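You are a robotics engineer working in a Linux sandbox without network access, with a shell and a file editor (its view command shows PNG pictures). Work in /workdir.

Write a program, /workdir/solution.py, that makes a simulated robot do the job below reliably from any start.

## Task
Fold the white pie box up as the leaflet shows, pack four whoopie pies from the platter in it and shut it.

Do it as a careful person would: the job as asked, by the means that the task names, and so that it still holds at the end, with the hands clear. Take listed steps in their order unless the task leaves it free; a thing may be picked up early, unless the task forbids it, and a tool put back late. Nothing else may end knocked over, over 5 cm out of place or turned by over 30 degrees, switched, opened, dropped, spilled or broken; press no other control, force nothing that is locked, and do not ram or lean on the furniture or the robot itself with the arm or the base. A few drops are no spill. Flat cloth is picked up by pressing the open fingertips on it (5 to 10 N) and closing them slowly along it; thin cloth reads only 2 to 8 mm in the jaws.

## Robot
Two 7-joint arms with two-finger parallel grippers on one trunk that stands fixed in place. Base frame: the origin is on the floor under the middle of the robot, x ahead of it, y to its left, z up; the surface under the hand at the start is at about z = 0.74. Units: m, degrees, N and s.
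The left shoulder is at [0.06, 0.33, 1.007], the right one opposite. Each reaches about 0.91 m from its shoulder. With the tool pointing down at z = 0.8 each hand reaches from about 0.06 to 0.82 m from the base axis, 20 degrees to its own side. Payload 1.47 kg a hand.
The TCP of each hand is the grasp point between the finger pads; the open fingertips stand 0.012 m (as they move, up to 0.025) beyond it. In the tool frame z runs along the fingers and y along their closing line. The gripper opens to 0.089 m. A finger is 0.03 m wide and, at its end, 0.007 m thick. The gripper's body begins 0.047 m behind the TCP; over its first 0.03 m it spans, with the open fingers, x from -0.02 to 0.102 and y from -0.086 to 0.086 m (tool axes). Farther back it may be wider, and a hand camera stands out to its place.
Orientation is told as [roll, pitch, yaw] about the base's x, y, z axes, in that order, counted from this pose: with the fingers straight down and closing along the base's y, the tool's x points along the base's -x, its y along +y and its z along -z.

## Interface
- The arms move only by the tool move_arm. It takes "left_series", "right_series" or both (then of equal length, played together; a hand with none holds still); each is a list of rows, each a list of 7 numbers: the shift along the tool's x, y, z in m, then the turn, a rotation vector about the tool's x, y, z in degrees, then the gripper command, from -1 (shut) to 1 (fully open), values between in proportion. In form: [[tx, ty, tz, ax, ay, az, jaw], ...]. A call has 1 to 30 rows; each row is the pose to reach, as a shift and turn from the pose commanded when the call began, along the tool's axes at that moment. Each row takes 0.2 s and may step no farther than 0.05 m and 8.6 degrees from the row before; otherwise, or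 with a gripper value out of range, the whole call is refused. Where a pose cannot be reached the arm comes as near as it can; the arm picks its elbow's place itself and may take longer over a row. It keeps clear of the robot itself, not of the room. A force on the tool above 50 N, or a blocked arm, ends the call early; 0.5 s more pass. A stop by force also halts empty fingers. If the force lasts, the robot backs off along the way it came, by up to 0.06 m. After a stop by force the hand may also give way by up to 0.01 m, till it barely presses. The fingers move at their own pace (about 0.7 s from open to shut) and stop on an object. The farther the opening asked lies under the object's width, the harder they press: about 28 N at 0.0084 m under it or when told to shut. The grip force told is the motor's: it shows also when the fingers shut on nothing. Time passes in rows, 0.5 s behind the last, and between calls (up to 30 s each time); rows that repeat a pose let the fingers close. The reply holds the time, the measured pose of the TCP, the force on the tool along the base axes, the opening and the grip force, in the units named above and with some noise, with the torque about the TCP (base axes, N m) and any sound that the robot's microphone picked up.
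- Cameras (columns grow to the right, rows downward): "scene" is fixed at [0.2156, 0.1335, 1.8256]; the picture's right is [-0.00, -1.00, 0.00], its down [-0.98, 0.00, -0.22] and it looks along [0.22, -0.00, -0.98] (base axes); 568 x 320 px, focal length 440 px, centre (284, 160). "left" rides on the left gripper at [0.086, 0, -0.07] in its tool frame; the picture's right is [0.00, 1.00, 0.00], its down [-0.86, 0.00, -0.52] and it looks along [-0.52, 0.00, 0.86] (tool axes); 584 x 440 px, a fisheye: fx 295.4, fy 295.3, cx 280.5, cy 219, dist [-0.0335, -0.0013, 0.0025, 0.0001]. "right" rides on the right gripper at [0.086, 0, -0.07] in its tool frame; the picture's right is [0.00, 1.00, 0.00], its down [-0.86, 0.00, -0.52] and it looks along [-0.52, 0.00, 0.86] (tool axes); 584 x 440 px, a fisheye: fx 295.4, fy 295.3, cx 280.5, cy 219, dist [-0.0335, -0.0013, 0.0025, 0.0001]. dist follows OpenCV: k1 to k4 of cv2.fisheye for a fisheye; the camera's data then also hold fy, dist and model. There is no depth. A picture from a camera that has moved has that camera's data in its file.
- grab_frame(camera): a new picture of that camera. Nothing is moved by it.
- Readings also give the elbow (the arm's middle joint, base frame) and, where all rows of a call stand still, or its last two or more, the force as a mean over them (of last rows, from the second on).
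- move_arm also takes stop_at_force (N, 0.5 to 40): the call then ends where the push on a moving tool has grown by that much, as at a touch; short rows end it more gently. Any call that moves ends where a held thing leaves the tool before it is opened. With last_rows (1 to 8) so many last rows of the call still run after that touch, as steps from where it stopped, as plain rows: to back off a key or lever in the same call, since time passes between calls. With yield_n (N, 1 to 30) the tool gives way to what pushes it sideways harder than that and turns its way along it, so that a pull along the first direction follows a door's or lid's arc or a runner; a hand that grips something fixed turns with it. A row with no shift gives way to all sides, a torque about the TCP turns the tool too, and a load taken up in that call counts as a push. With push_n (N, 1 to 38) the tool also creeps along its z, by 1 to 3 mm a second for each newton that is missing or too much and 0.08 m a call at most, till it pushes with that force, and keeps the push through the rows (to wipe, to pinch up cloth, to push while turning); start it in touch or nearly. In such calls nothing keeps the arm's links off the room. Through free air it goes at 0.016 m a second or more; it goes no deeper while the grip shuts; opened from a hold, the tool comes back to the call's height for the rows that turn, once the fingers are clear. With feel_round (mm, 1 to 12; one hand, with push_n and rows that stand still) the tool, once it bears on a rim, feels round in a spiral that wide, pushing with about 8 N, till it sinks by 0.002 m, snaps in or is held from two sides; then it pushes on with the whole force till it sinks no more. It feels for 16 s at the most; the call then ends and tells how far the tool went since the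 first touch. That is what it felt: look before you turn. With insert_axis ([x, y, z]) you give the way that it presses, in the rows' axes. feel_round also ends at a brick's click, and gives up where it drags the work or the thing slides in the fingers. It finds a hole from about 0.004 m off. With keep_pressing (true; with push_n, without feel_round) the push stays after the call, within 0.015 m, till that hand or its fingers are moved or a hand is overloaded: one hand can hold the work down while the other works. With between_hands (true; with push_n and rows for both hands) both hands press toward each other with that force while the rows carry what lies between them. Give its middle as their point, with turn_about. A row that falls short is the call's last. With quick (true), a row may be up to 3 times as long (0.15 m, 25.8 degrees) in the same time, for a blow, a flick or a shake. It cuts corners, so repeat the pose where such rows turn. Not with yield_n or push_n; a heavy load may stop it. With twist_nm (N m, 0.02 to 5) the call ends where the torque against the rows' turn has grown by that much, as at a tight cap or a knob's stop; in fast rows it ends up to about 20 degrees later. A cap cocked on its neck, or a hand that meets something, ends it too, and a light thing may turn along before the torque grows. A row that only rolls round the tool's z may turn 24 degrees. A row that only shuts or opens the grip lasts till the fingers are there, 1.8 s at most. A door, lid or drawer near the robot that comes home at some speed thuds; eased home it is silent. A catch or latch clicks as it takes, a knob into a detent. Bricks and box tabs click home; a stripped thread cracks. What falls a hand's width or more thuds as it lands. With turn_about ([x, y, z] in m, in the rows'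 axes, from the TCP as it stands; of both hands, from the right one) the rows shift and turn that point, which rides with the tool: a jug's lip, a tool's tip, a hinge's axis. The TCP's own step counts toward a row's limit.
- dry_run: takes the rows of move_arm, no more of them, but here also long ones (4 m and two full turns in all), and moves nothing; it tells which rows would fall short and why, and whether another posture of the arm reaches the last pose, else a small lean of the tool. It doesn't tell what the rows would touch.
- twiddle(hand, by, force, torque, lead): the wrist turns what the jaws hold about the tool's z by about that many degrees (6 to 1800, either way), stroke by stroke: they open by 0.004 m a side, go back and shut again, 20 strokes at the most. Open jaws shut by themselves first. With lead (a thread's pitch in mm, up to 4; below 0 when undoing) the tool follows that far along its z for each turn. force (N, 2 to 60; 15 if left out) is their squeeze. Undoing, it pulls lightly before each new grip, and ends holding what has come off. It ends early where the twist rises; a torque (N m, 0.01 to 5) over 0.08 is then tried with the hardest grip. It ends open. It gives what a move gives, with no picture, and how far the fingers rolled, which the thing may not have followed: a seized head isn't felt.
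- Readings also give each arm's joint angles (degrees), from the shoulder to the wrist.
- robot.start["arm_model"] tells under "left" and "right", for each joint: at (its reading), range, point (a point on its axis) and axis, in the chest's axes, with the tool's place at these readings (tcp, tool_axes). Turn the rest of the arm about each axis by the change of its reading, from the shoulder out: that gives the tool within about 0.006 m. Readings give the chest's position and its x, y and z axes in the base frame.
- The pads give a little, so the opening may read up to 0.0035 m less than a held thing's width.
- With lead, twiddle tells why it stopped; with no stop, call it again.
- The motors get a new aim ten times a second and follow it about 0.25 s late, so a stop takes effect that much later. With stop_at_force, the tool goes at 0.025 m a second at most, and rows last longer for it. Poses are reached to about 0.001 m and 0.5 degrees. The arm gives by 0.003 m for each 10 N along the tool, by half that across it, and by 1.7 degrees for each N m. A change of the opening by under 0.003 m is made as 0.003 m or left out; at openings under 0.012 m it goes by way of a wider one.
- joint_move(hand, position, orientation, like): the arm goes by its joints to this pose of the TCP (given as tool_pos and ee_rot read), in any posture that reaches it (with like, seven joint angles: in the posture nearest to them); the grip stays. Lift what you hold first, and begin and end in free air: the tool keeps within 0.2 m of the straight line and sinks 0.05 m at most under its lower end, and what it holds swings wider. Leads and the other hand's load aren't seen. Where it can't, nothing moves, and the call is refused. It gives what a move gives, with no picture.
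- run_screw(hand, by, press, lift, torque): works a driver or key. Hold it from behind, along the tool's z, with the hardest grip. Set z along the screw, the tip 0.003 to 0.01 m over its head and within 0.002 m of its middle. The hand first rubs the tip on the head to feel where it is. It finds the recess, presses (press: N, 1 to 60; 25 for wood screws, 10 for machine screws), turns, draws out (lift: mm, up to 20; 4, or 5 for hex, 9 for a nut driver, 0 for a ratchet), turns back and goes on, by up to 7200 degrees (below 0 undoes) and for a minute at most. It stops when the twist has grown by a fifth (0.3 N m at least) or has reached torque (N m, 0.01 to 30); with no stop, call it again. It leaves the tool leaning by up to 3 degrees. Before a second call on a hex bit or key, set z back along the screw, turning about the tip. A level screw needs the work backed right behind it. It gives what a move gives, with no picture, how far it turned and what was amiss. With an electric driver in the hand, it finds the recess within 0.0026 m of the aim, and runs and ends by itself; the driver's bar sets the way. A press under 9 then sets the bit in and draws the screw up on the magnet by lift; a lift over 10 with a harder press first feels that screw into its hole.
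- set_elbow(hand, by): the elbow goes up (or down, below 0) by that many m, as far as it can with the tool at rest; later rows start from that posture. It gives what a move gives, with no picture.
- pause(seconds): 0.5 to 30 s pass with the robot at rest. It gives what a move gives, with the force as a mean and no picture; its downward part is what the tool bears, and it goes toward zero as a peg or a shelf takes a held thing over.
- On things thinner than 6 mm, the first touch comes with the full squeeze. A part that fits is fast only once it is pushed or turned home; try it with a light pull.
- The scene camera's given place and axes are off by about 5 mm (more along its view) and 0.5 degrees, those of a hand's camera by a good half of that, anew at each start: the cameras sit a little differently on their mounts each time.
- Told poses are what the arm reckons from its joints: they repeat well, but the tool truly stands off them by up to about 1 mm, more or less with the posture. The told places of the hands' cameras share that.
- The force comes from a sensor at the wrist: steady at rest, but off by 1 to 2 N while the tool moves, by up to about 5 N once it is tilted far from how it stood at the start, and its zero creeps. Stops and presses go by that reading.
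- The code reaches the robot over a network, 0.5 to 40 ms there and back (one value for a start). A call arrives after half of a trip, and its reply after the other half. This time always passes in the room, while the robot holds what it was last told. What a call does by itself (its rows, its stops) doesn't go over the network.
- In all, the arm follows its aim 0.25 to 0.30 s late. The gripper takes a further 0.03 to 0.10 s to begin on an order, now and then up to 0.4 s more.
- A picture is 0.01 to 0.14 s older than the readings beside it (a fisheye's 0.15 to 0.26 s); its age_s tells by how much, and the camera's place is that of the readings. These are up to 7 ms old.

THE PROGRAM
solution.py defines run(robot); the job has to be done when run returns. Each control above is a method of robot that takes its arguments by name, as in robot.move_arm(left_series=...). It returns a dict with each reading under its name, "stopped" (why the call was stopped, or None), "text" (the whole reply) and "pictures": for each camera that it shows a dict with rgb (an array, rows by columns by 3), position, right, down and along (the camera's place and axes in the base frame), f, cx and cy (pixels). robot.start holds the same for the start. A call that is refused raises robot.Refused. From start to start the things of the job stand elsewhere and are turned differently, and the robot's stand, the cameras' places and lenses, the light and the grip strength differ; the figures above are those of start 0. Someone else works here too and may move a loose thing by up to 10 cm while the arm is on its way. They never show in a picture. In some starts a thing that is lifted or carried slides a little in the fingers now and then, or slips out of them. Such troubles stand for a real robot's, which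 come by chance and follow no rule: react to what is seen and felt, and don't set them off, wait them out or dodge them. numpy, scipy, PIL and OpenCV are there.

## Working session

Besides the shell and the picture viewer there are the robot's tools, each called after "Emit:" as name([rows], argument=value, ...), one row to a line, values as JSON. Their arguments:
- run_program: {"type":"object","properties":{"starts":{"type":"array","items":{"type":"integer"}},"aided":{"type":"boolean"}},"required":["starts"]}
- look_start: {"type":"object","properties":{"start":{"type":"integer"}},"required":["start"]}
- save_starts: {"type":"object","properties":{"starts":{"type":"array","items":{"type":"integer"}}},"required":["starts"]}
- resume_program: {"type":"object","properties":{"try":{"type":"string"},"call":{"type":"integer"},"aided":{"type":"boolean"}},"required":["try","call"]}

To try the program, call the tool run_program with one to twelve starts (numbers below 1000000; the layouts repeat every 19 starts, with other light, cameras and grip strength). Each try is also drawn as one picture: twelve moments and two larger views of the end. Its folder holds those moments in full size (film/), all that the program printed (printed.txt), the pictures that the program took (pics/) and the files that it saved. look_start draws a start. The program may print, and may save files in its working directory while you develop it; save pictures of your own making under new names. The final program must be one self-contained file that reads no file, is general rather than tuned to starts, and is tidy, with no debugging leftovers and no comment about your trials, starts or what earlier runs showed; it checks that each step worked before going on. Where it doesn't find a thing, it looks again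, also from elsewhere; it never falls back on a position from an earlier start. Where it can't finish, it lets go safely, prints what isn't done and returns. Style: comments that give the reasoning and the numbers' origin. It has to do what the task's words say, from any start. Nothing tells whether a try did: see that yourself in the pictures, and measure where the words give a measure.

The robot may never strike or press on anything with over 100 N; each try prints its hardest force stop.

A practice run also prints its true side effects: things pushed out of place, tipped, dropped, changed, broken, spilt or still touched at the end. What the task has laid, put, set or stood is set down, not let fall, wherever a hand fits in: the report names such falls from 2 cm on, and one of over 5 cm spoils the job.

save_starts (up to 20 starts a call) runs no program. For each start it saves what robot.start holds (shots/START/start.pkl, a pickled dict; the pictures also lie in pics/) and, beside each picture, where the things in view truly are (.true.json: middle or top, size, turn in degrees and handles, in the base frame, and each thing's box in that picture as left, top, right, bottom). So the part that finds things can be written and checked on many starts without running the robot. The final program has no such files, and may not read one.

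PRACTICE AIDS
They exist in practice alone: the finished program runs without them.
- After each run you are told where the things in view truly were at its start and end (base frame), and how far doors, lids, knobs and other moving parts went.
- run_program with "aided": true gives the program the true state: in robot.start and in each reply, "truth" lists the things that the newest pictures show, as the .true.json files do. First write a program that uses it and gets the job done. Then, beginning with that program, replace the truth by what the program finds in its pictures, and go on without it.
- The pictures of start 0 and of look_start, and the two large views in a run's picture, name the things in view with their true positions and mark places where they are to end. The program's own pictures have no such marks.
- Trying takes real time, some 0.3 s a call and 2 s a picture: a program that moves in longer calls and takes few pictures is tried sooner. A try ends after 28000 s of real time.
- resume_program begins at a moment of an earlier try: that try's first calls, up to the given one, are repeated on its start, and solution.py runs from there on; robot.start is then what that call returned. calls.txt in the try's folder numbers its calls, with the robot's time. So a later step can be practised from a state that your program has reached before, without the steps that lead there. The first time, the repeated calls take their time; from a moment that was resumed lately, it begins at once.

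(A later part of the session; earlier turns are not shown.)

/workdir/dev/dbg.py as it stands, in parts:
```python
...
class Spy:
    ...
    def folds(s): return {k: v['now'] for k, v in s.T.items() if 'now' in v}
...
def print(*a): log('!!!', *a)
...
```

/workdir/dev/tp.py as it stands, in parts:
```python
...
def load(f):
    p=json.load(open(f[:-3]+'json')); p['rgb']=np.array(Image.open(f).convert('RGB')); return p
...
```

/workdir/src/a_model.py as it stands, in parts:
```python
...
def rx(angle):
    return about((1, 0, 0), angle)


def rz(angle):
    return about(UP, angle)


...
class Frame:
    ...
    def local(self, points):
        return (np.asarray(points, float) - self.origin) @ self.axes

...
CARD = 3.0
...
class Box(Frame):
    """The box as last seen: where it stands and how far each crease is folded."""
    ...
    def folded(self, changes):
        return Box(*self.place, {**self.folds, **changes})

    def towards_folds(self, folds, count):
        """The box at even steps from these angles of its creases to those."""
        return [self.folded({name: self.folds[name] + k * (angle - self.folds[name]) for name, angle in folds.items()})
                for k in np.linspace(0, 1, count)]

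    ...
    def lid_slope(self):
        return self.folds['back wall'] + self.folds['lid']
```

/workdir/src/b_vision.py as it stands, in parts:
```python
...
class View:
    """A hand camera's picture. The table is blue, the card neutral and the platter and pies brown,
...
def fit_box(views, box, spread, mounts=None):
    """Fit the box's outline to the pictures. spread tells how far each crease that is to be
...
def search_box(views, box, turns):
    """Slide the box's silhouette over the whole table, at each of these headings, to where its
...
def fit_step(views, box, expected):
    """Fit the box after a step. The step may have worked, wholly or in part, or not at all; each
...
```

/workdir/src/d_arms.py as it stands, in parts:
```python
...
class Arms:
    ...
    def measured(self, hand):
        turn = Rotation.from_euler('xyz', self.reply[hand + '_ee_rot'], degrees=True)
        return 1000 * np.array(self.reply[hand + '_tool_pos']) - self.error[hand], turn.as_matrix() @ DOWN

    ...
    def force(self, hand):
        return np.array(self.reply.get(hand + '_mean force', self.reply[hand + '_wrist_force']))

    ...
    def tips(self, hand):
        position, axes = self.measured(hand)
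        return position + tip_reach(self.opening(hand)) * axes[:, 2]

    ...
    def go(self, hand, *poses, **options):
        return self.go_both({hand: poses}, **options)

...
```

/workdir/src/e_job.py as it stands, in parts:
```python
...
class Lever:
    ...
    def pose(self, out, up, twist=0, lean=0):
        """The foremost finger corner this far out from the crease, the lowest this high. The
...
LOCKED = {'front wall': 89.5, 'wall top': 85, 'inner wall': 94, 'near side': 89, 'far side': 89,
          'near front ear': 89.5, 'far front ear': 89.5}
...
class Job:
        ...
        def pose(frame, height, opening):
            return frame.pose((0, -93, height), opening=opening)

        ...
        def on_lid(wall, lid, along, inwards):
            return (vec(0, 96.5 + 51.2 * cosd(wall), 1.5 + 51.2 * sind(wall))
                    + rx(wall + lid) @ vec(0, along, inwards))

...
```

View /tmp/ends062.png

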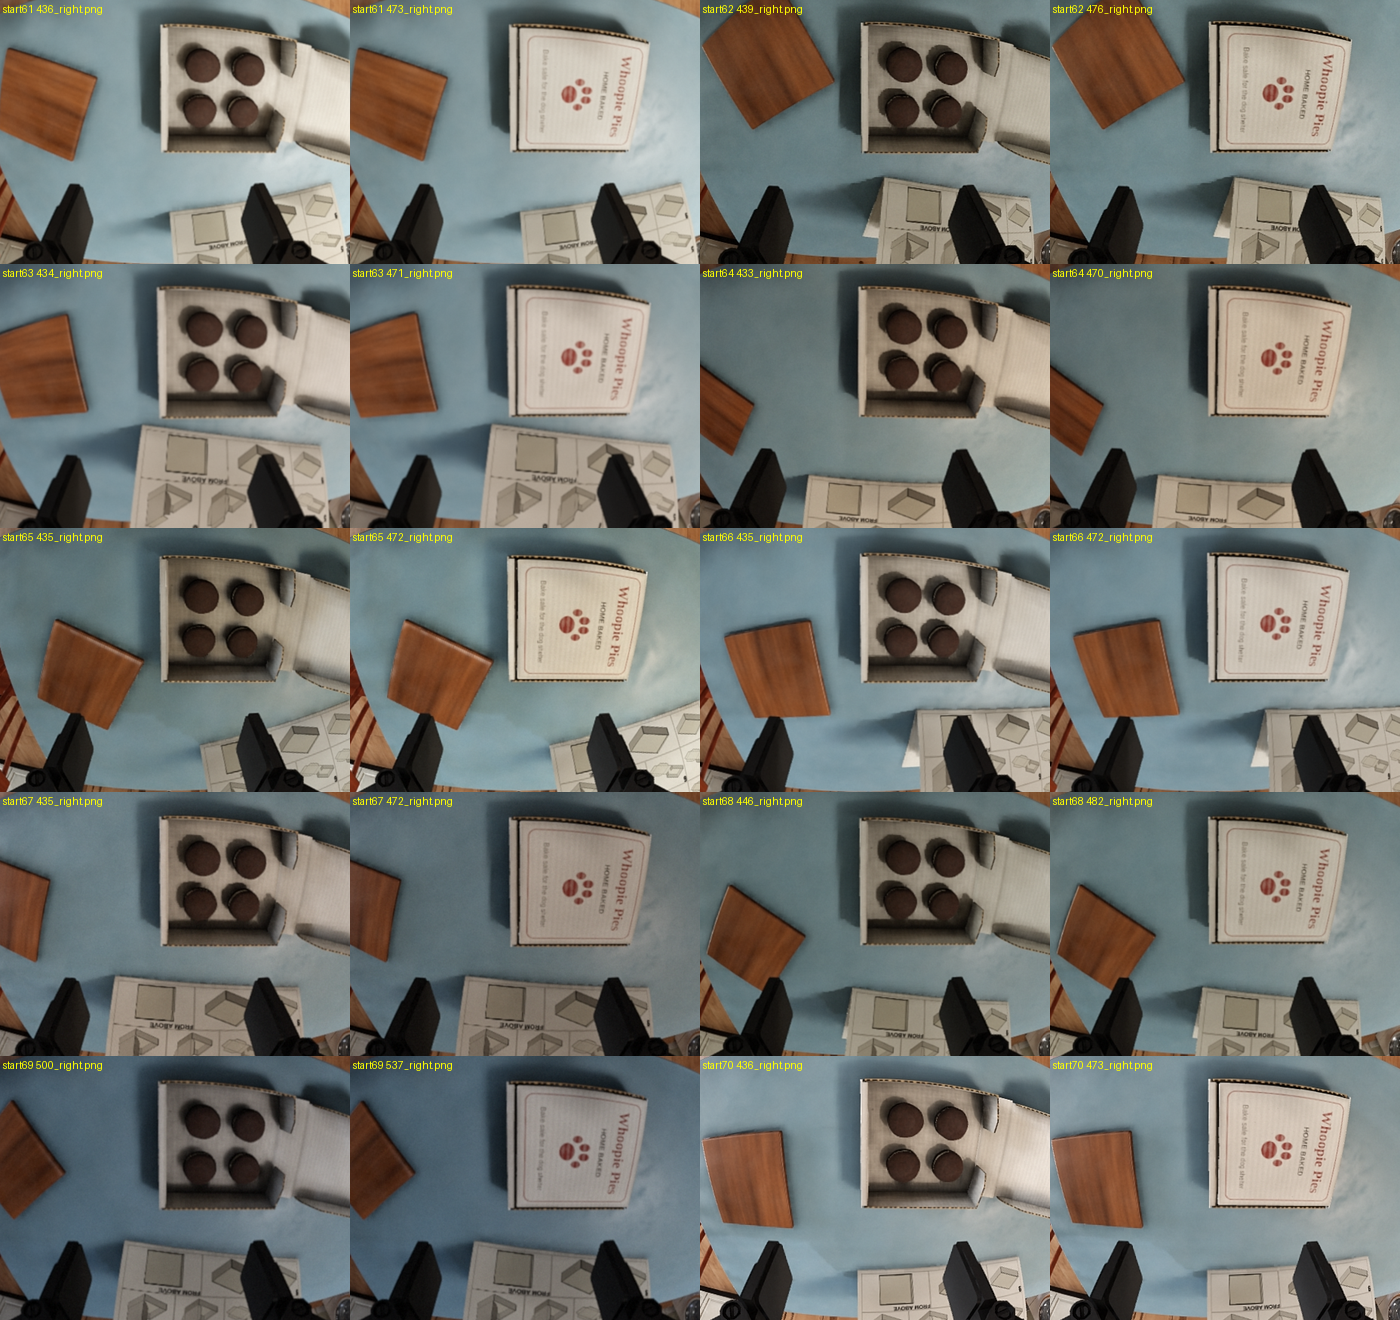

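```bash
cd /workdir; cat > /tmp/f.py <<'E'
import sys,glob,json,numpy as np
from PIL import Image
exec(''.join(open(f).read() for f in sorted(glob.glob('src/*.py'))))
np.set_printoptions(suppress=True,precision=1,linewidth=200)
def V(d,n,m,w=None):
    f=glob.glob(d+'/pics/%03d_*.json'%n)[0]; j=json.load(open(f)); j['rgb']=np.array(Image.open(f[:-5]+'.png').convert('RGB'))
    h='left' if 'left' in f else 'right'; return View(h,j,m[h],w)
if __name__=='__main__':
    d='runs/062_start69'; m={L:np.zeros(6),R:np.zeros(6)}
    vs=[V(d,n,m) for n in (6,7,12,13)]
    b,q=fit_box(vs,search_box(vs,Box(430,200,0),np.arange(-60,61,5)),{},m); print(b.place,q,m)
    b=Box(425,130,0).folded({**LOCKED,'near back ear':84,'far back ear':84})
    for ns,e in (((231,232),{}),((256,257),{'back wall':1,'lid':18}),((278,279),{'back wall':20,'lid':12}),((300,301),{'back wall':20,'lid':12})):
        b,q=fit_step([V(d,n,m) for n in ns],b,e); print(ns,b.place,round(q,2),b.folds['back wall'],b.folds['lid'])
E
python /tmp/f.py
cat > dev/x7.py <<'E'

def run(robot):
    robot.start.setdefault('arm_model', ARM)
    s = Spy(robot); job = Job(s); s.job = job; arms = job.arms
    for c in ('scene', 'left', 'right'): s.r.grab_frame(camera=c)
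    job.views = {}
    r = s.r.grab_frame(camera='scene'); T = r['truth']; T = T['things'] if isinstance(T, dict) else T
    log([(t['name'][-10:], t['centre'], t.get('now')) for t in T if 'box' in t['name']])
    for h in (L, R): log(h, robot.start[h + '_joint angles'], robot.start[h + '_elbow'], robot.start[h + '_wrist_force'], robot.start[h + '_tool_pos'])
    box = job.box = Box(*BOX).folded({**LOCKED, 'back wall': FOLDS[0], 'lid': FOLDS[1]})
    arms.aim = {h: (*arms.measured(h), 0) for h in (L, R)}; arms.pressing = {L, R}
    def grip(state): return state.on_lid((0, 315, CARD / 2)), rx(max(state.lid_slope(), 25) - 90) @ rz(180)
    try:
        for st in box.towards_folds({'back wall': 89, 'lid': 17}, 13):
            arms.go(L, box.pose(*grip(st)))
            r = arms.reply
            log(round(st.folds['back wall']), *['| %s tip %s F %s J %s E %s' % (h[0], box.local(arms.tips(h)), arms.force(h), np.array(r[h + '_joint angles']).round(), np.array(r[h + '_elbow']) * 1000) for h in (L, R)])
            if st.folds['back wall'] > 40: s.r.grab_frame(camera='scene')
    except Exception: log(traceback.format_exc()[-300:])
    s.r.grab_frame(camera='scene')
E
```

```text
[415.1 117.4 -29.7] 0.9659090909090909 {'left': array([ 2.8, -1.9,  4.7,  0.1,  0.1,  0.5]), 'right': array([ 0.3,  1.4, -2.2, -0. , -0.3,  0.1])}
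(231, 232) [435.3 130.8   0.6] 0.97 0.0 0.0
(256, 257) [434.8 129.3   0.7] 0.97 0.3684220950068187 17.848933677613932
(278, 279) [437.7 106.2   1.4] 0.96 10.650640735322206 17.30328348793146
(300, 301) [437.3 104.9   1.8] 0.91 16.392290306078156 13.479437028992354
```

```bash
cd /workdir && cmp solution.py dev/solution_062.py && echo same && wc -l solution.py src/*.py && cat dev/x7.py && cat dev/arm.py
```

```text
same
  1515 solution.py
   184 src/a_model.py
   279 src/b_vision.py
   114 src/c_ground.py
   195 src/d_arms.py
   743 src/e_job.py
  3030 total

def run(robot):
    robot.start.setdefault('arm_model', ARM)
    s = Spy(robot); job = Job(s); s.job = job; arms = job.arms
    for c in ('scene', 'left', 'right'): s.r.grab_frame(camera=c)
    job.views = {}
    r = s.r.grab_frame(camera='scene'); T = r['truth']; T = T['things'] if isinstance(T, dict) else T
    log([(t['name'][-10:], t['centre'], t.get('now')) for t in T if 'box' in t['name']])
    for h in (L, R): log(h, robot.start[h + '_joint angles'], robot.start[h + '_elbow'], robot.start[h + '_wrist_force'], robot.start[h + '_tool_pos'])
    box = job.box = Box(*BOX).folded({**LOCKED, 'back wall': FOLDS[0], 'lid': FOLDS[1]})
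    arms.aim = {h: (*arms.measured(h), 0) for h in (L, R)}; arms.pressing = {L, R}
    def grip(state): return state.on_lid((0, 315, CARD / 2)), rx(max(state.lid_slope(), 25) - 90) @ rz(180)
    try:
        for st in box.towards_folds({'back wall': 89, 'lid': 17}, 13):
            arms.go(L, box.pose(*grip(st)))
            r = arms.reply
            log(round(st.folds['back wall']), *['| %s tip %s F %s J %s E %s' % (h[0], box.local(arms.tips(h)), arms.force(h), np.array(r[h + '_joint angles']).round(), np.array(r[h + '_elbow']) * 1000) for h in (L, R)])
            if st.folds['back wall'] > 40: s.r.grab_frame(camera='scene')
    except Exception: log(traceback.format_exc()[-300:])
    s.r.grab_frame(camera='scene')
ARM = {'left': {'at': [40.29, -10.61, -12.79, 118.04, -2.45, 72.35, -151.55], 'range': [[-175.0, 175.0], [-116.0, 118.0], [-175.0, 175.0], [-3.0, 181.0], [-175.0, 175.0], [-95.0, 178.0], [-175.0, 175.0]], 'point': [[0.06, 0.33, 0.0], [0.06, 0.33, 0.0], [0.0188, 0.3649, 0.288], [0.0647, 0.3412, 0.2974], [0.3739, 0.1774, 0.2672], [0.3739, 0.1774, 0.2672], [0.4407, 0.1412, 0.1702]], 'axis': [[0.0, 0.0, -1.0], [0.6467, 0.7628, 0.0], [0.1405, -0.1191, -0.9829], [0.4647, 0.8845, -0.0408], [-0.8376, 0.4541, 0.3036], [0.4766, 0.8791, 0.0], [0.0003, -0.0002, 1.0]], 'slides': [False, False, False, False, False, False, False], 'tcp': [0.4406, 0.1412, 0.0204], 'tool_axes': [[-1.0, 0.0001, 0.0003], [0.0001, 1.0, 0.0002], [-0.0003, 0.0002, -1.0]]}, 'right': {'at': [86.04, -22.23, -51.32, 115.42, -17.53, 79.31, -139.7], 'range': [[-175.0, 175.0], [-116.0, 118.0], [-175.0, 175.0], [-3.0, 181.0], [-175.0, 175.0], [-95.0, 178.0], [-175.0, 175.0]], 'point': [[0.06, -0.33, 0.0], [0.06, -0.33, 0.0], [0.0523, -0.4406, 0.2712], [0.0953, -0.4131, 0.2836], [0.3779, -0.2048, 0.2933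], [0.3779, -0.2048, 0.2933], [0.4361, -0.1557, 0.1965]], 'axis': [[0.0, 0.0, 1.0], [-0.9976, 0.0691, 0.0], [-0.0261, -0.3774, 0.9257], [-0.5735, 0.7641, 0.2953], [0.7508, 0.6345, -0.1839], [-0.6456, 0.7637, -0.0008], [0.0018, 0.0005, -1.0]], 'slides': [False, False, False, False, False, False, False], 'tcp': [0.4364, -0.1556, 0.0467], 'tool_axes': [[-1.0, 0.0015, -0.0018], [0.0015, 1.0, 0.0005], [0.0018, 0.0005, -1.0]]}}
```

```bash
cd /workdir && cat src/e_job.py
```

```text
# ---------------------------------------------------------------------------------- folding

class Lever:
    """Raises a panel that lies flat on the table, where no finger fits under it. With the jaws
    40 mm open, one fingertip pushes into the panel's free edge and lifts it by friction. The hand
    then twists so that the other finger, whose tip is by now lower than the card, takes over and
    can't slip off. The other hand holds the card down meanwhile.

    out leads from the crease to the free edge, which is length away; across runs along the crease.
    lift is the force at the edge that makes the crease yield (about 0.27 N m for these creases),
    and push, at least twice that, presses hard enough for friction to carry it."""

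    def __init__(self, job, hand, name, crease, out, across, length, lift, push, turn=np.eye(3)):
        self.job, self.arms, self.box, self.hand = job, job.arms, job.box, hand
        self.flat = job.box.folds[name] < 10
        self.crease, self.out, self.across = vec(*crease, 0), vec(*out, 0), vec(*across, 0)
        self.length, self.lift, self.push, self.turn = length, lift, push, turn
        self.edge = self.floor = 0.0  # how far the edge and the table are felt to be off the model
        self.give = self.holding = None

    def pose(self, out, up, twist=0, lean=0):
        """The foremost finger corner this far out from the crease, the lowest this high. The
        corners lie half the opening plus a fingertip's 7 mm aside, and half its 30 mm ahead."""
        turn = about(np.cross(self.across, self.out), twist) @ about(np.cross(UP, self.across), lean)
        corners = np.array([27 * k * self.across - 15 * self.out for k in (-1, 1)]) @ turn.T
        tips = (self.crease + self.out * (out + self.edge - (corners @ self.out).min())
                + UP * (up + self.floor - corners[:, 2].min()))
        return self.box.pose(tips, turn @ self.turn, 40)

    def hover(self, height=80):
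        self.arms.go(self.hand, self.pose(self.length + 9, height, 5), wait=1)
        self.job.confirm(self.hand)

    def land(self):
        """Feel for the table 9 mm outside the edge."""
        self.arms.go(self.hand, self.pose(self.length + 9, 9, 5), wait=1)
        self.floor = self.arms.touch(self.hand)
        if abs(self.floor) > 2.2:  # on the card they would stand 3 mm up
            raise Trouble('the fingers did not land on the table beside the card')
        self.give = self.arms.give(self.hand)

    def play(self, rows):
        """Rows are (out, up, push inwards, push upwards, twist, lean). The holding hand pushes
        back against three quarters of the inward force, and the table's friction does the rest."""
        out = self.box.axes @ self.out
        forces = [UP * row[3] - out * row[2] for row in rows]
        self.arms.play({
            self.hand: [shifted(self.pose(*row[:2], *row[4:]), self.give @ force)
                        for row, force in zip(rows, forces)],
            OTHER[self.hand]: [self.holding(-0.75 * force * (1, 1, 0)) for force in forces]})

    def stroke(self, holding, top=88):
        """Bring the panel up and ease it back; from upright it stays at 40 degrees or so. holding
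        is the other hand's press, as Arms.press returns it."""
        self.holding, length, push = holding, self.length, self.push
        # A light press on the table keeps the fingertip from riding up over the card.
        self.play([(length + 4, 0, 0, -2, 5)] + [(length, 0, push * k, -2.5, 5) for k in (0, 0.3, 0.65, 1, 1)])
        if self.flat:
            self.edge += (self.arms.measured(self.hand)[0] - self.pose(length, 0, 5)[0]) @ self.box.axes @ self.out

        def lift(angle):  # the crease's resistance at the edge: it yields at 14 degrees, then softens
            return self.lift * np.interp(angle, (0, 14, 60, 90), (0, 1, 0.75, 0.65))

        gap = 7  # leaning 8 degrees lifts the first finger this far, and the card with it
        first = np.degrees(gap / length)
        rows = [(length, 0, push, lift(first * k) - 1, 5, 8 * k) for k in (0.1, 0.25, 0.45, 0.65, 0.85, 1)]
        rows += [(length, 0, 0.9 * push, lift(first) - 1, twist, 8) for twist in (3, 1, -1, -3, -5)]
        for angle in np.r_[np.linspace(first, 30, int(length / 10))[1:], np.arange(36, top + 1, 6.5)]:
            # The steeper the panel, the more of the turning is done by the inward push alone.
            inwards = min(0.9 * push, 1.25 * lift(angle) / sind(angle))
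            upwards = max(-1, (lift(angle) - inwards * sind(angle)) / cosd(angle))
            below = np.interp(angle, (25, 88), (gap, 2 * gap))
            rows.append((length * cosd(angle), length * sind(angle) - below, inwards, upwards, -5, 8))
        self.play(rows + rows[-1:])
        self.play([(length * cosd(angle) + clear, length * sind(angle) - 2 * gap, 0, 0, -5, 8)
                   for angle, clear in ((80, 0), (70, 0), (60, 0), (50, 1), (42, 4), (38, 8)) if angle < top])

    def leave(self):
        clear = self.pose(self.length + 12, 0.6 * self.length)
        self.arms.go(self.hand, clear, shifted(clear, 50 * UP))


HOME = {L: (180, 35), R: (-90, 0)}  # v and yaw of the hands over the box between steps
HOME_HEIGHT = 255                   # from here each camera sees nearly the whole blank
CLEAR = {L: 200, R: 100}            # heights that clear the open lid, and the walls and pies
VIEWPOINTS = ((0, 0), (-40, -60), (40, 60), (40, -50), (-30, 50))  # shifts of home for further looks
LEAN_AWAY = {L: rx(-35) @ rz(180), R: rx(35)}  # a holding hand leans to its own side, clear of the other
# The best y for the box while the hands work on its front and on its lid: either end then lies
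# between the shoulders, and the blank's front end stays clear of the right arm's side of the table.
FRONT_WORK, LID_WORK = 260, 130
# With the front wall locked, the side walls and front ears are drawn upright too.
LOCKED = {'front wall': 89.5, 'wall top': 85, 'inner wall': 94, 'near side': 89, 'far side': 89,
          'near front ear': 89.5, 'far front ear': 89.5}
PIE_GRIP = 47  # the cake gives way with about 0.45 N a mm from 52 on: 2 N here, far under the 7 that dent
# Where the pies go: 18 mm apart, and far enough from the walls for the lid's wings and flap.
PLACES = ((36, 37), (-36, 37), (36, -35), (-36, -35))


def on_blank(frame, hand, height):
    """The hand's pose at one of two spots far apart on the blank: on its lid and on its front wall."""
    v, yaw = (210, 45) if hand == L else (-125, -30)
    return frame.pose((0, v, height), rz(yaw))


# rests are the angles at which a step's creases come to rest, slack how far they may fall short.
Step = collections.namedtuple('Step', 'what action rests slack check', defaults=(14, lambda: True))


class Job:
    def __init__(self, robot):
        self.arms, self.ground = Arms(robot), Ground()
        self.mounts = {L: np.zeros(6), R: np.zeros(6)}
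        self.views, self.box = {}, None
        self.to_confirm = self.doubted = self.gauged = self.lid_stood = False

    # ------------------------------------------------------------------------------ looking

    def view(self, hand, close=False):
        return View(hand, self.arms.picture(hand), self.mounts[hand], self.views[hand] if close else None)

    def home(self, over):
        """Both hands straight up out of the work, then high above this place, open for the view."""
        arms = self.arms
        for hand in list(arms.pressing):
            arms.ease(hand)

        def above(hand):
            away = np.clip(over[:2], (360, 60), (520, 330)) + (0, HOME[hand][0]) - SHOULDER[hand]
            spot = SHOULDER[hand] + away * min(1, 650 / np.linalg.norm(away))  # an arm's reach this high up
            return Frame(*spot, arms.heading(hand)).pose((0, 0, HOME_HEIGHT), opening=WIDE)

        for _ in range(2):
            try:
                arms.go_both({hand: [arms.raised(hand, CLEAR[hand]), above(hand)] for hand in HOME})
                arms.face({hand: yaw for hand, (_, yaw) in HOME.items()})
                break
            except Trouble:
                self.unwind()
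        for hand in HOME:
            # The arm picks its elbow's place as it goes, and over many moves the shoulder's three
            # joints drift towards postures from which the next step is out of reach.
            if np.abs(np.subtract(arms.reply[hand + '_joint angles'], EASY_POSTURE[hand])[:3]).max() > 40:
                arms.by_joints(hand, arms.aim[hand])
        arms.go_both({hand: [arms.aim[hand]] for hand in HOME})  # a picture is up to 0.26 s old

    def unwind(self):
        """Bring each arm into an easy posture, high over its own side of the table."""
        for hand, y in ((L, 330), (R, -200)):
            self.arms.by_joints(hand, Frame(400, y, HOME[hand][1]).pose((0, 0, 300), opening=WIDE))

    def survey(self):
        """Find the flat blank, from up to three places. Seen from opposite headings, a camera's
        mounting error shows with opposite signs, so the same fit takes it from 3 mm down to about 1."""
        self.unwind()
        for over in ((400, 150), (480, 280), (380, 60)):
            self.home(over)
            self.views = {hand: self.view(hand) for hand in (L, R)}
            self.arms.face({L: 180, R: -180})
            self.arms.go_both({hand: [self.arms.offset(hand, (30, 60, 0))] for hand in (L, R)}, wait=2)
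            views = [*self.views.values(), self.view(L), self.view(R)]
            mounts = dict(self.mounts)
            box, share = fit_box(views, search_box(views, Box(430, 200, 0), np.arange(-60, 61, 5)), {}, mounts)
            if share > 0.75:  # a wrong fit matches well under half of the outline
                self.mounts, self.box, self.to_confirm = mounts, box, True
                self.ground.add(views, box)
                return
        raise Trouble('the blank was not found')

    def look(self, expected=None, viewpoint=0):
        """Go home and fit the box again; if it isn't where it was, search, also from elsewhere."""
        expected, over = expected or {}, self.box.place[:2]
        for aside in np.roll(VIEWPOINTS, -viewpoint, 0):
            self.home(over + aside)
            self.views = {hand: self.view(hand) for hand in (L, R)}
            views = list(self.views.values())
            fits = [fit_step(views, self.box, expected)]
            if fits[0][1] < 0.8:
                for case in (expected, {}):
                    found = search_box(views, self.box.folded(case), self.box.yaw + np.arange(-45, 46, 5))
                    fits.append(fit_step(views, Box(*found.place, self.box.folds), expected))
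            box, share = max(fits, key=lambda fit: fit[1])
            if share > 0.6:
                break
        else:
            raise Trouble('the box was not found again')
        moved = box.distance(self.box) > 6  # two looks agree to 2 or 3 mm
        self.box, self.to_confirm, self.doubted = box, moved or not self.doubted, False
        self.ground.add(views, box)

    def confirm(self, hand):
        """Just before a step's first touch, check that nobody has moved the box since the look.
        If the next look shows that the doubt was unfounded, the retry goes without this check."""
        if self.to_confirm:
            self.to_confirm = False
            spread = {name: 5 for name, angle in self.box.folds.items() if angle}
            box, share = fit_box([self.view(hand, close=True)], self.box, spread)
            # From so close the fingers hide much, and a single slanting view may be 10 mm off.
            self.doubted = share < 0.45 or box.distance(self.box) > 11
            if self.doubted:
                raise Trouble('the box does not seem to be where it was seen')

    def pies_in(self, view):
        """The pies in a picture: in the box, on the bare table, or on the platter."""
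        inside = fill([self.box.world(BASE)])
        beside = ((grown(self.ground.top(), -30) > 0) & (grown(inside, 21) == 0)
                  & (np.linalg.norm(MAP_POINTS[..., :2] - SHOULDER[R], axis=-1) < LONGEST_REACH))
        bare = cv2.blur(np.float32(view.cardness < -0.5), (27, 27)) > 0.25  # blue shows all round
        return distinct(find_pies(view, CARD, grown(inside, -18) > 0) + find_pies(view, 0, beside & bare)
                        + find_pies(view, PLATTER, beside & ~bare))

    # ------------------------------------------------------------------------------ handling

    def let_go(self):
        """After trouble, set down a pie that may be held and free the card without pulling at it."""
        arms = self.arms
        with contextlib.suppress(Trouble):
            if arms.aim[R][2] == PIE_GRIP:
                arms.go(R, arms.offset(R, UP * (TABLE + 5 - arms.tips(R)[2])), step=5, stop_at_force=2.5)
                self.release_pie()
            for hand in (L, R):
                if hand in arms.pressing:
                    arms.ease(hand)
                if arms.grip(hand) > 1 and arms.opening(hand) > 1:
                    arms.jaw(hand, min(WIDE, max(36, arms.opening(hand) + 16)))

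    def hold(self, hand, spot, tilt, force):
        """Press the card to the table with shut fingertips; see Arms.press for what is returned."""
        arms = self.arms
        if hand == L:
            arms.face({L: 180})
        arms.go(hand, self.box.pose((*spot, 90), tilt), wait=1)
        self.confirm(hand)
        arms.go(hand, self.box.pose((*spot, 11), tilt), wait=1)
        return arms.press(hand, force)

    def pinch(self, hand, point, turn):
        """Shut the fingers on a panel that lies between them at this point, in two stages for a soft landing."""
        self.arms.go(hand, self.box.pose(point, turn, 20), wait=1)
        self.arms.go(hand, self.box.pose(point, turn, 0), wait=3)
        if not self.has_card(hand):
            raise Trouble('the fingers did not close on the card')
        self.arms.pressing.add(hand)

    def has_card(self, hand):
        return 1 < self.arms.opening(hand) < 6  # one thickness of it, a little askew at most

    def unpinch(self, hand):
        self.arms.pressing.discard(hand)
        self.arms.jaw(hand, 36)

    def make_room(self, needs, wishes, best_y):
        """Slide the box to where a step has room. Card can slip under the fingers, so look and repeat."""
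        for _ in range(3):
            way = plan_move(self.ground, self.box, needs, wishes, best_y)
            if not way:
                return
            (self.slide_tray if self.is_locked() else self.slide_blank)(way)
            self.box = Box(*way[-1].place, self.box.folds)
            self.look()

    def touch_blank(self):
        """Set both hands' fingertips on the blank, and return the heights at which they meet it."""
        arms = self.arms
        arms.go_both({hand: [on_blank(self.box, hand, 80)] for hand in (L, R)}, wait=1)
        self.confirm(L)
        arms.go_both({hand: [on_blank(self.box, hand, 14)] for hand in (L, R)}, wait=1)
        return {hand: arms.touch(hand, 18) for hand in (L, R)}
< truncated lines 269-483 >
...te in down], wait=1)
        self.unpinch(L)
        arms.go(L, drawn_back(down[-1], 80))

    @contextlib.contextmanager
    def lid_laid_down(self, lever, spot, tilt):
        """Wings and flap need the table behind the lid. The empty tray is hardly heavier than the lid,
        so a fingertip rocks the box onto its lid, and afterwards lets it gently back onto its base."""
        arms, box = self.arms, self.box

        def over(state, height):
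            return box.pose(state.on_lid((*spot, CARD + height)), tilt)

        lever.hover(CLEAR[L])
        arc = [over(state, 6) for state in box.towards_folds(LID_FLAT, 9)]
        arms.go(R, over(box, 60), over(box, 15))
        arms.go(R, *arc, step=10)
        try:
            lever.land()
            yield arms.press(R, 24)
        finally:
            arms.go(L, arms.raised(L, CLEAR[L]))
            arms.ease(R)
            arms.go(R, *arc[::-1], step=10)
            arms.go(R, over(box, 40))

    def crease_wing(self, sign):
        """For the near wing both hands turn round, which keeps their cameras clear of the robot."""
        name = SIDE_NAME[sign] + ' wing'
        self.make_room([name, 'front grip'], ['far wing', 'flap'], LID_WORK)
        if sign == NEAR:
            self.arms.face({L: 180, R: -180})
        turn = rz(180 if sign == NEAR else 0)
        length, radius, top = 42.5, 30.5, 160  # bent to 160 degrees it rests at 92, and clears the side wall
        rows = [(length * cosd(angle) + 1.5, min(radius, length * sind(angle) - 8), 3 * (angle > 50), 0)
                for angle in (45, 60, 75, 90)]
        rows += [(radius * cosd(angle) + 1.5 * sind(angle), 1.5 + radius * sind(angle) - 1.5 * cosd(angle),
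                  5 * sind(angle), 5 * cosd(angle)) for angle in np.arange(100, top + 1, 10)]
        back = [((radius + clear) * cosd(angle), (radius + clear) * sind(angle) + 3, 0, 0) for angle, clear in (
            (top - 8, 0), (top - 25, 2), (top - 45, 5), (105, 12), (90, 22), (85, 60))]
        lever = Lever(self, L, name, (sign * 87, 245), (sign, 0), (0, 1), length, 6, 12, turn)
        with self.lid_laid_down(lever, (-sign * 22, 228), rx(42) @ turn) as holding:
            lever.stroke(holding)
            lever.play([(length, 18, 0, 0, -2, 4), (length, 19.5, 0, 0)])
            lever.play(rows + rows[-1:] * 20)
            lever.play(back)
            self.arms.go(L, self.box.pose((sign * 100, 340, 130), turn, 40))

    def crease_flap(self):
        """The flap stays at 45 degrees, so that it later springs against the front wall and holds the lid."""
        self.make_room(['flap', 'front grip'], [], LID_WORK)
        self.arms.face({L: 270})
        lever = Lever(self, L, 'flap', (0, 330.5), (0, 1), (1, 0), 42.5, 6, 12, rz(-90))
        with self.lid_laid_down(lever, (-15, 225), rx(42)) as holding:
            lever.stroke(holding)
            lever.leave()

    def shut(self):
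        """Push the lid over and tuck its flap in. The box is light, so one hand always stands
        against it where the other would push it to."""
        arms, box = self.arms, self.box

        def corner(point, tilt, way):
            """The shut fingers with their narrow face towards way * v and that face's tip here."""
            return box.pose(vec(*point) - way * 15 * vec(0, cosd(tilt), sind(tilt)), rx(tilt) @ rz(90 * way))

        def on_lid(wall, lid, along, inwards):
            return (vec(0, 96.5 + 51.2 * cosd(wall), 1.5 + 51.2 * sind(wall))
                    + rx(wall + lid) @ vec(0, along, inwards))

        def behind_lid(wall, lid, along, tilt):
            return corner(on_lid(wall, lid, along, -1.5), tilt, -1)

        def on_flap(lid, flap):  # 26 mm down the flap, whose crease is 182.8 mm along the lid
            return corner(on_lid(90, lid, 182.8 + 26 * cosd(flap) + 1.5 * sind(flap),
                                 26 * sind(flap) - 1.5 * cosd(flap)), 12, 1)

        # The left hand pushes the back wall up against the ears and the lid on to 62 degrees.
        arms.face({L: 270, R: -270})
        arms.go(R, corner((0, -115, 100), 15, 1), wait=1)
        self.confirm(R)
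        arms.go(R, corner((0, -108, 30), 15, 1), corner((0, -98, 30), 15, 1))
        arms.go(L, corner((0, 400, 240), -10, -1), corner((0, 385, 45), -30, -1), behind_lid(10, 0, 168, -30))
        arms.go(L, *[behind_lid(*each, -30) for each in (
            (20, 0, 168), (35, 0, 166), (50, 0, 165), (65, 0, 164), (80, 0, 162), (90, 0, 160), (90, 15, 157),
            (90, 30, 155))], behind_lid(90, 45, 153, -24), step=15, wait=1)
        arms.go(R, corner((0, -150, 40), 12, 1), corner((0, -150, 170), 12, 1))
        arms.go(L, behind_lid(90, 54, 152, -20), behind_lid(90, 62, 152, -16), step=15, wait=1)
        # The right hand takes the lid over by its flap, and the left goes behind the back wall.
        arms.go(R, shifted(on_flap(62, 45), 25 * UP))
        arms.go(R, on_flap(63, 51), step=8, wait=1)
        arms.pressing.add(R)
        arms.go(L, arms.offset(L, box.axes @ (0, 10, 20)), step=8)
        arms.go(L, corner((0, 120, 130), -16, -1), corner((0, 112, 44), -16, -1))
        backing = corner((0, 98, 44), -16, -1)
        arms.go(L, backing, step=5, wait=1)
        # Bent past 100 degrees, which takes 5 N, the flap's edge passes inside the front wall.
        give = {hand: arms.give(hand) for hand in (L, R)}
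        for lid, flap in ((63, 60), (63, 70), (63, 80), (64, 90), (66, 100), (70, 104), (74, 104), (77, 103),
                          (80, 101)):
            force = box.axes @ vec(0, sind(lid), -cosd(lid)) * 5 * min(1, (flap - 45) / 50)
            arms.go_both({R: [shifted(on_flap(lid, flap), give[R] @ force)],
                          L: [shifted(backing, -give[L] @ (force * (1, 1, 0)))]}, step=4, wait=1)
        arms.go_both({R: [shifted(on_flap(80, 97), box.axes @ (0, -8, 0))], L: [backing]}, step=3, wait=2)
        arms.pressing.clear()
        # Last, the lid's front is pushed down to the walls' height.
        arms.go(R, arms.offset(R, box.axes @ (0, -10, 0)), arms.offset(R, box.axes @ (0, -10, 45)),
                box.pose((0, -62, 105), rz(90)))
        arms.go(R, box.pose((0, -66, 80), rz(90)), box.pose((0, -66, 53), rz(90)), step=3, wait=10)
        arms.go(R, box.pose((0, -66, 70), rz(90)), step=4)
        arms.go(L, arms.offset(L, box.axes @ (0, 20, 0)))

    def is_shut(self):
        """A level lid has turned 180 degrees in all; on an untucked flap it stands 12 or more short."""
        return self.box.lid_slope() > 171

    # ------------------------------------------------------------------------------ the pies

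    def best_grip(self, pie, pies):
        """(room for the fingers, their yaw) at a pie; diagonal to the box where that fits. Open
        by 74 mm, the fingers take up from 35 to 49 mm on either side."""
        others = [other for other in pies if np.linalg.norm(other - pie) > PIE_RADIUS]

        def room(yaw):
            fingers = Frame(*pie[:2], yaw).world([(x, y, 0) for x in (-15, 0, 15) for y in (-49, -35, 35, 49)])
            beyond = (np.abs(self.box.local(fingers)[:, :2] - (0, 2)) - (91.5, 93)).max(1)
            walls = (-beyond if self.is_packed(pie) else beyond).min() - 5
            return min([walls, 5] + [np.linalg.norm((fingers - other)[:, :2], axis=1).min() - PIE_RADIUS
                                     for other in others])

        yaws = self.box.yaw - vec(45, 30, 60, 15, 75, 0, 90, 105, 120, 135, 150, 165)
        return max(((room(yaw), yaw) for yaw in yaws), key=lambda grip: grip[0])

    def is_packed(self, pie):
        return np.abs(self.box.local(pie)[:2]).max() < 90

    def to_pack(self, pies):
        """The pies that are to be moved: first any that fell into the box, then the nearest."""
        astray = [pie for pie in pies if self.is_packed(pie) and self.best_grip(pie, pies)[0] > 0
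                  and np.linalg.norm(self.box.local(pie)[:2] - PLACES, axis=1).min() > 14]
        return astray + sorted((pie for pie in pies if not self.is_packed(pie)),
                               key=lambda pie: np.linalg.norm(pie - self.box.origin))

    def holds(self, count):
        """Whether the last look showed this many pies in their places."""
        pies = [pie for pie in self.pies_in(self.views[R]) if self.is_packed(pie)]
        return len(pies) >= count and not self.to_pack(pies)

    def find_pie(self):
        """Bring the right hand over the next pie, which a close picture has to bear out. If there
        is none, look over the right side of the table. Returns that pie and all that are known."""
        arms, pies = self.arms, self.pies_in(self.views[R])
        for lookout in (None, (470, -170), (580, -230), (380, -260), (560, -60)):
            if lookout:
                arms.go(R, arms.raised(R, 150), Frame(*lookout).pose((0, 0, HOME_HEIGHT), opening=WIDE), wait=2)
                view = self.view(R, close=True)
                self.ground.add([view], self.box)
                pies = distinct(self.pies_in(view) + pies)
            for pie in self.to_pack(pies):
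                over = Frame(*pie[:2], self.box.yaw - 45)
                arms.go(R, *[over.pose((0, 0, height), opening=74) for height in (150, 75)], wait=2)
                near = self.pies_in(self.view(R, close=True))
                pies = distinct(near + [other for other in pies if other is not pie])
                for found in near:
                    if np.linalg.norm((found - pie)[:2]) < 20:
                        return found, pies
        raise Trouble('no further pie was found')

    def pack_pie(self):
        """Take a pie 5 mm above its underside, so that the pads bear on both cakes, carry it 15 mm
        over the front wall and set it down. If something is in the way there, it goes back."""
        arms, box = self.arms, self.box
        arms.go(L, box.pose((0, 260, HOME_HEIGHT + 20), rz(35), WIDE))
        pie, pies = self.find_pie()
        source, height = Frame(*pie[:2], self.best_grip(pie, pies)[1]), pie[2] - TABLE + 5
        others = [box.local(other)[:2] for other in pies if other is not pie]
        place = max(PLACES, key=lambda at: min([60] + [np.linalg.norm(other - at) for other in others]))

        arms.go(R, *[source.pose((0, 0, z), opening=74) for z in (75, 62 if self.is_packed(pie) else 50)], wait=1)
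        if arms.go(R, source.pose((0, 0, height), opening=74), step=5, stop_at_force=2.5):
            raise Trouble('the fingers met something beside the pie')
        # Shutting in two stages keeps the fingers from overshooting. On soft cake they may still
        # chatter for a while, and would lose it then, so the grip has to read calm twice running.
        arms.go(R, source.pose((0, 0, height), opening=56), wait=1)
        calm = []
        while calm[-2:] != [True, True] and len(calm) < 7:
            arms.go(R, source.pose((0, 0, height), opening=PIE_GRIP), wait=1 if calm else 3)
            calm.append(bool(arms.grip(R) < 4 and arms.opening(R) < PIE_GRIP + 2.5))
        for spot, down in ((Frame(*box.world((*place, 0))[:2], box.yaw - 45), CARD + 5), (source, height)):
            arms.go(R, arms.raised(R, 72), step=20)
            arms.go(R, spot.pose((0, 0, 72), opening=PIE_GRIP), step=30, wait=1)
            arms.go(R, spot.pose((0, 0, down), opening=PIE_GRIP), step=5, stop_at_force=2.5)
            if arms.tips(R)[2] < TABLE + down + 18:  # on another pie it would stop 28 mm short
                break
        self.release_pie()

    def release_pie(self):
        """Open only 5 mm a side, which leaves the neighbours alone."""
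        arms = self.arms
        arms.go(R, (arms.aim[R][0] - (tip_reach(PIE_GRIP) - tip_reach(64)) * UP, arms.aim[R][1], 64), wait=2)
        arms.go(R, arms.raised(R, 90), step=30)

    # ------------------------------------------------------------------------------ the whole job

    def steps(self):
        def ears(end, angle):
            return {f'{name} {end} ear': angle for name in SIDE_NAME.values()}

        closed = {'back wall': 88, 'lid': 92, 'flap': 87, 'near wing': 92, 'far wing': 92, **ears('back', 89.5)}
        return [
            Step('feel for the blank', self.gauge, {}, check=lambda: self.gauged),
            Step('raise the near side', partial(self.raise_side, NEAR), {'near side': 81}),
            Step('raise the far side', partial(self.raise_side, FAR), {'far side': 81}),
            Step('fold the front ears in', partial(self.fold_ears, 'front'), ears('front', 82)),
            Step('raise the front wall', self.raise_front, {'front wall': 39}),
            Step('roll the front wall over the ears', self.roll_front, LOCKED, np.inf, self.is_locked),
            Step('fold the back ears in', partial(self.fold_ears, 'back'), ears('back', 84)),
            # At 14 degrees the lid's end stands high enough for a finger to pass under it.
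            Step('lift the lid off the table', self.lift_lid, {'back wall': 1, 'lid': 18}, np.inf,
                 lambda: self.box.lid_slope() > 14),
            Step('stand the back wall and lid up', self.raise_lid, {'back wall': 20, 'lid': 12}, np.inf,
                 lambda: self.lid_stood),
            # A wing that leans out by 9 degrees would land on the side wall.
            Step('fold the near wing in', partial(self.crease_wing, NEAR), {'near wing': 92}, 9),
            Step('fold the far wing in', partial(self.crease_wing, FAR), {'far wing': 92}, 9),
            Step('fold the flap in', self.crease_flap, {'flap': 45}),
            *[Step(f'pack pie {count}', self.pack_pie, {}, check=partial(self.holds, count)) for count in (1, 2, 3, 4)],
            Step('shut the lid', self.shut, closed, check=self.is_shut),
        ]

    def carry_out(self, step):
        """Do a step until a look shows it done. Each look is from another place, so that a fault
        of one view can't repeat."""
        for viewpoint in range(len(VIEWPOINTS)):
            try:
                step.action()
            except Trouble as trouble:
                print(f'While trying to {step.what}: {trouble}.')
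                self.let_go()
            self.look(step.rests, viewpoint)
            if all(self.box.folds[name] > angle - step.slack for name, angle in step.rests.items()) and step.check():
                return
        raise Trouble(f'{len(VIEWPOINTS)} attempts to {step.what} failed')

    def run(self):
        steps = self.steps()
        try:
            self.survey()
            while steps:
                self.carry_out(steps[0])
                steps.pop(0)
            print('The box is folded, holds four pies and is shut.')
        except Trouble as trouble:
            print(f'Giving up: {trouble}. Not done: {", ".join(step.what for step in steps)}.')
            self.let_go()
            with contextlib.suppress(Trouble):
                self.arms.go_both({hand: [self.arms.raised(hand, 150)] for hand in (L, R)})


def run(robot):
    Job(robot).run()
```

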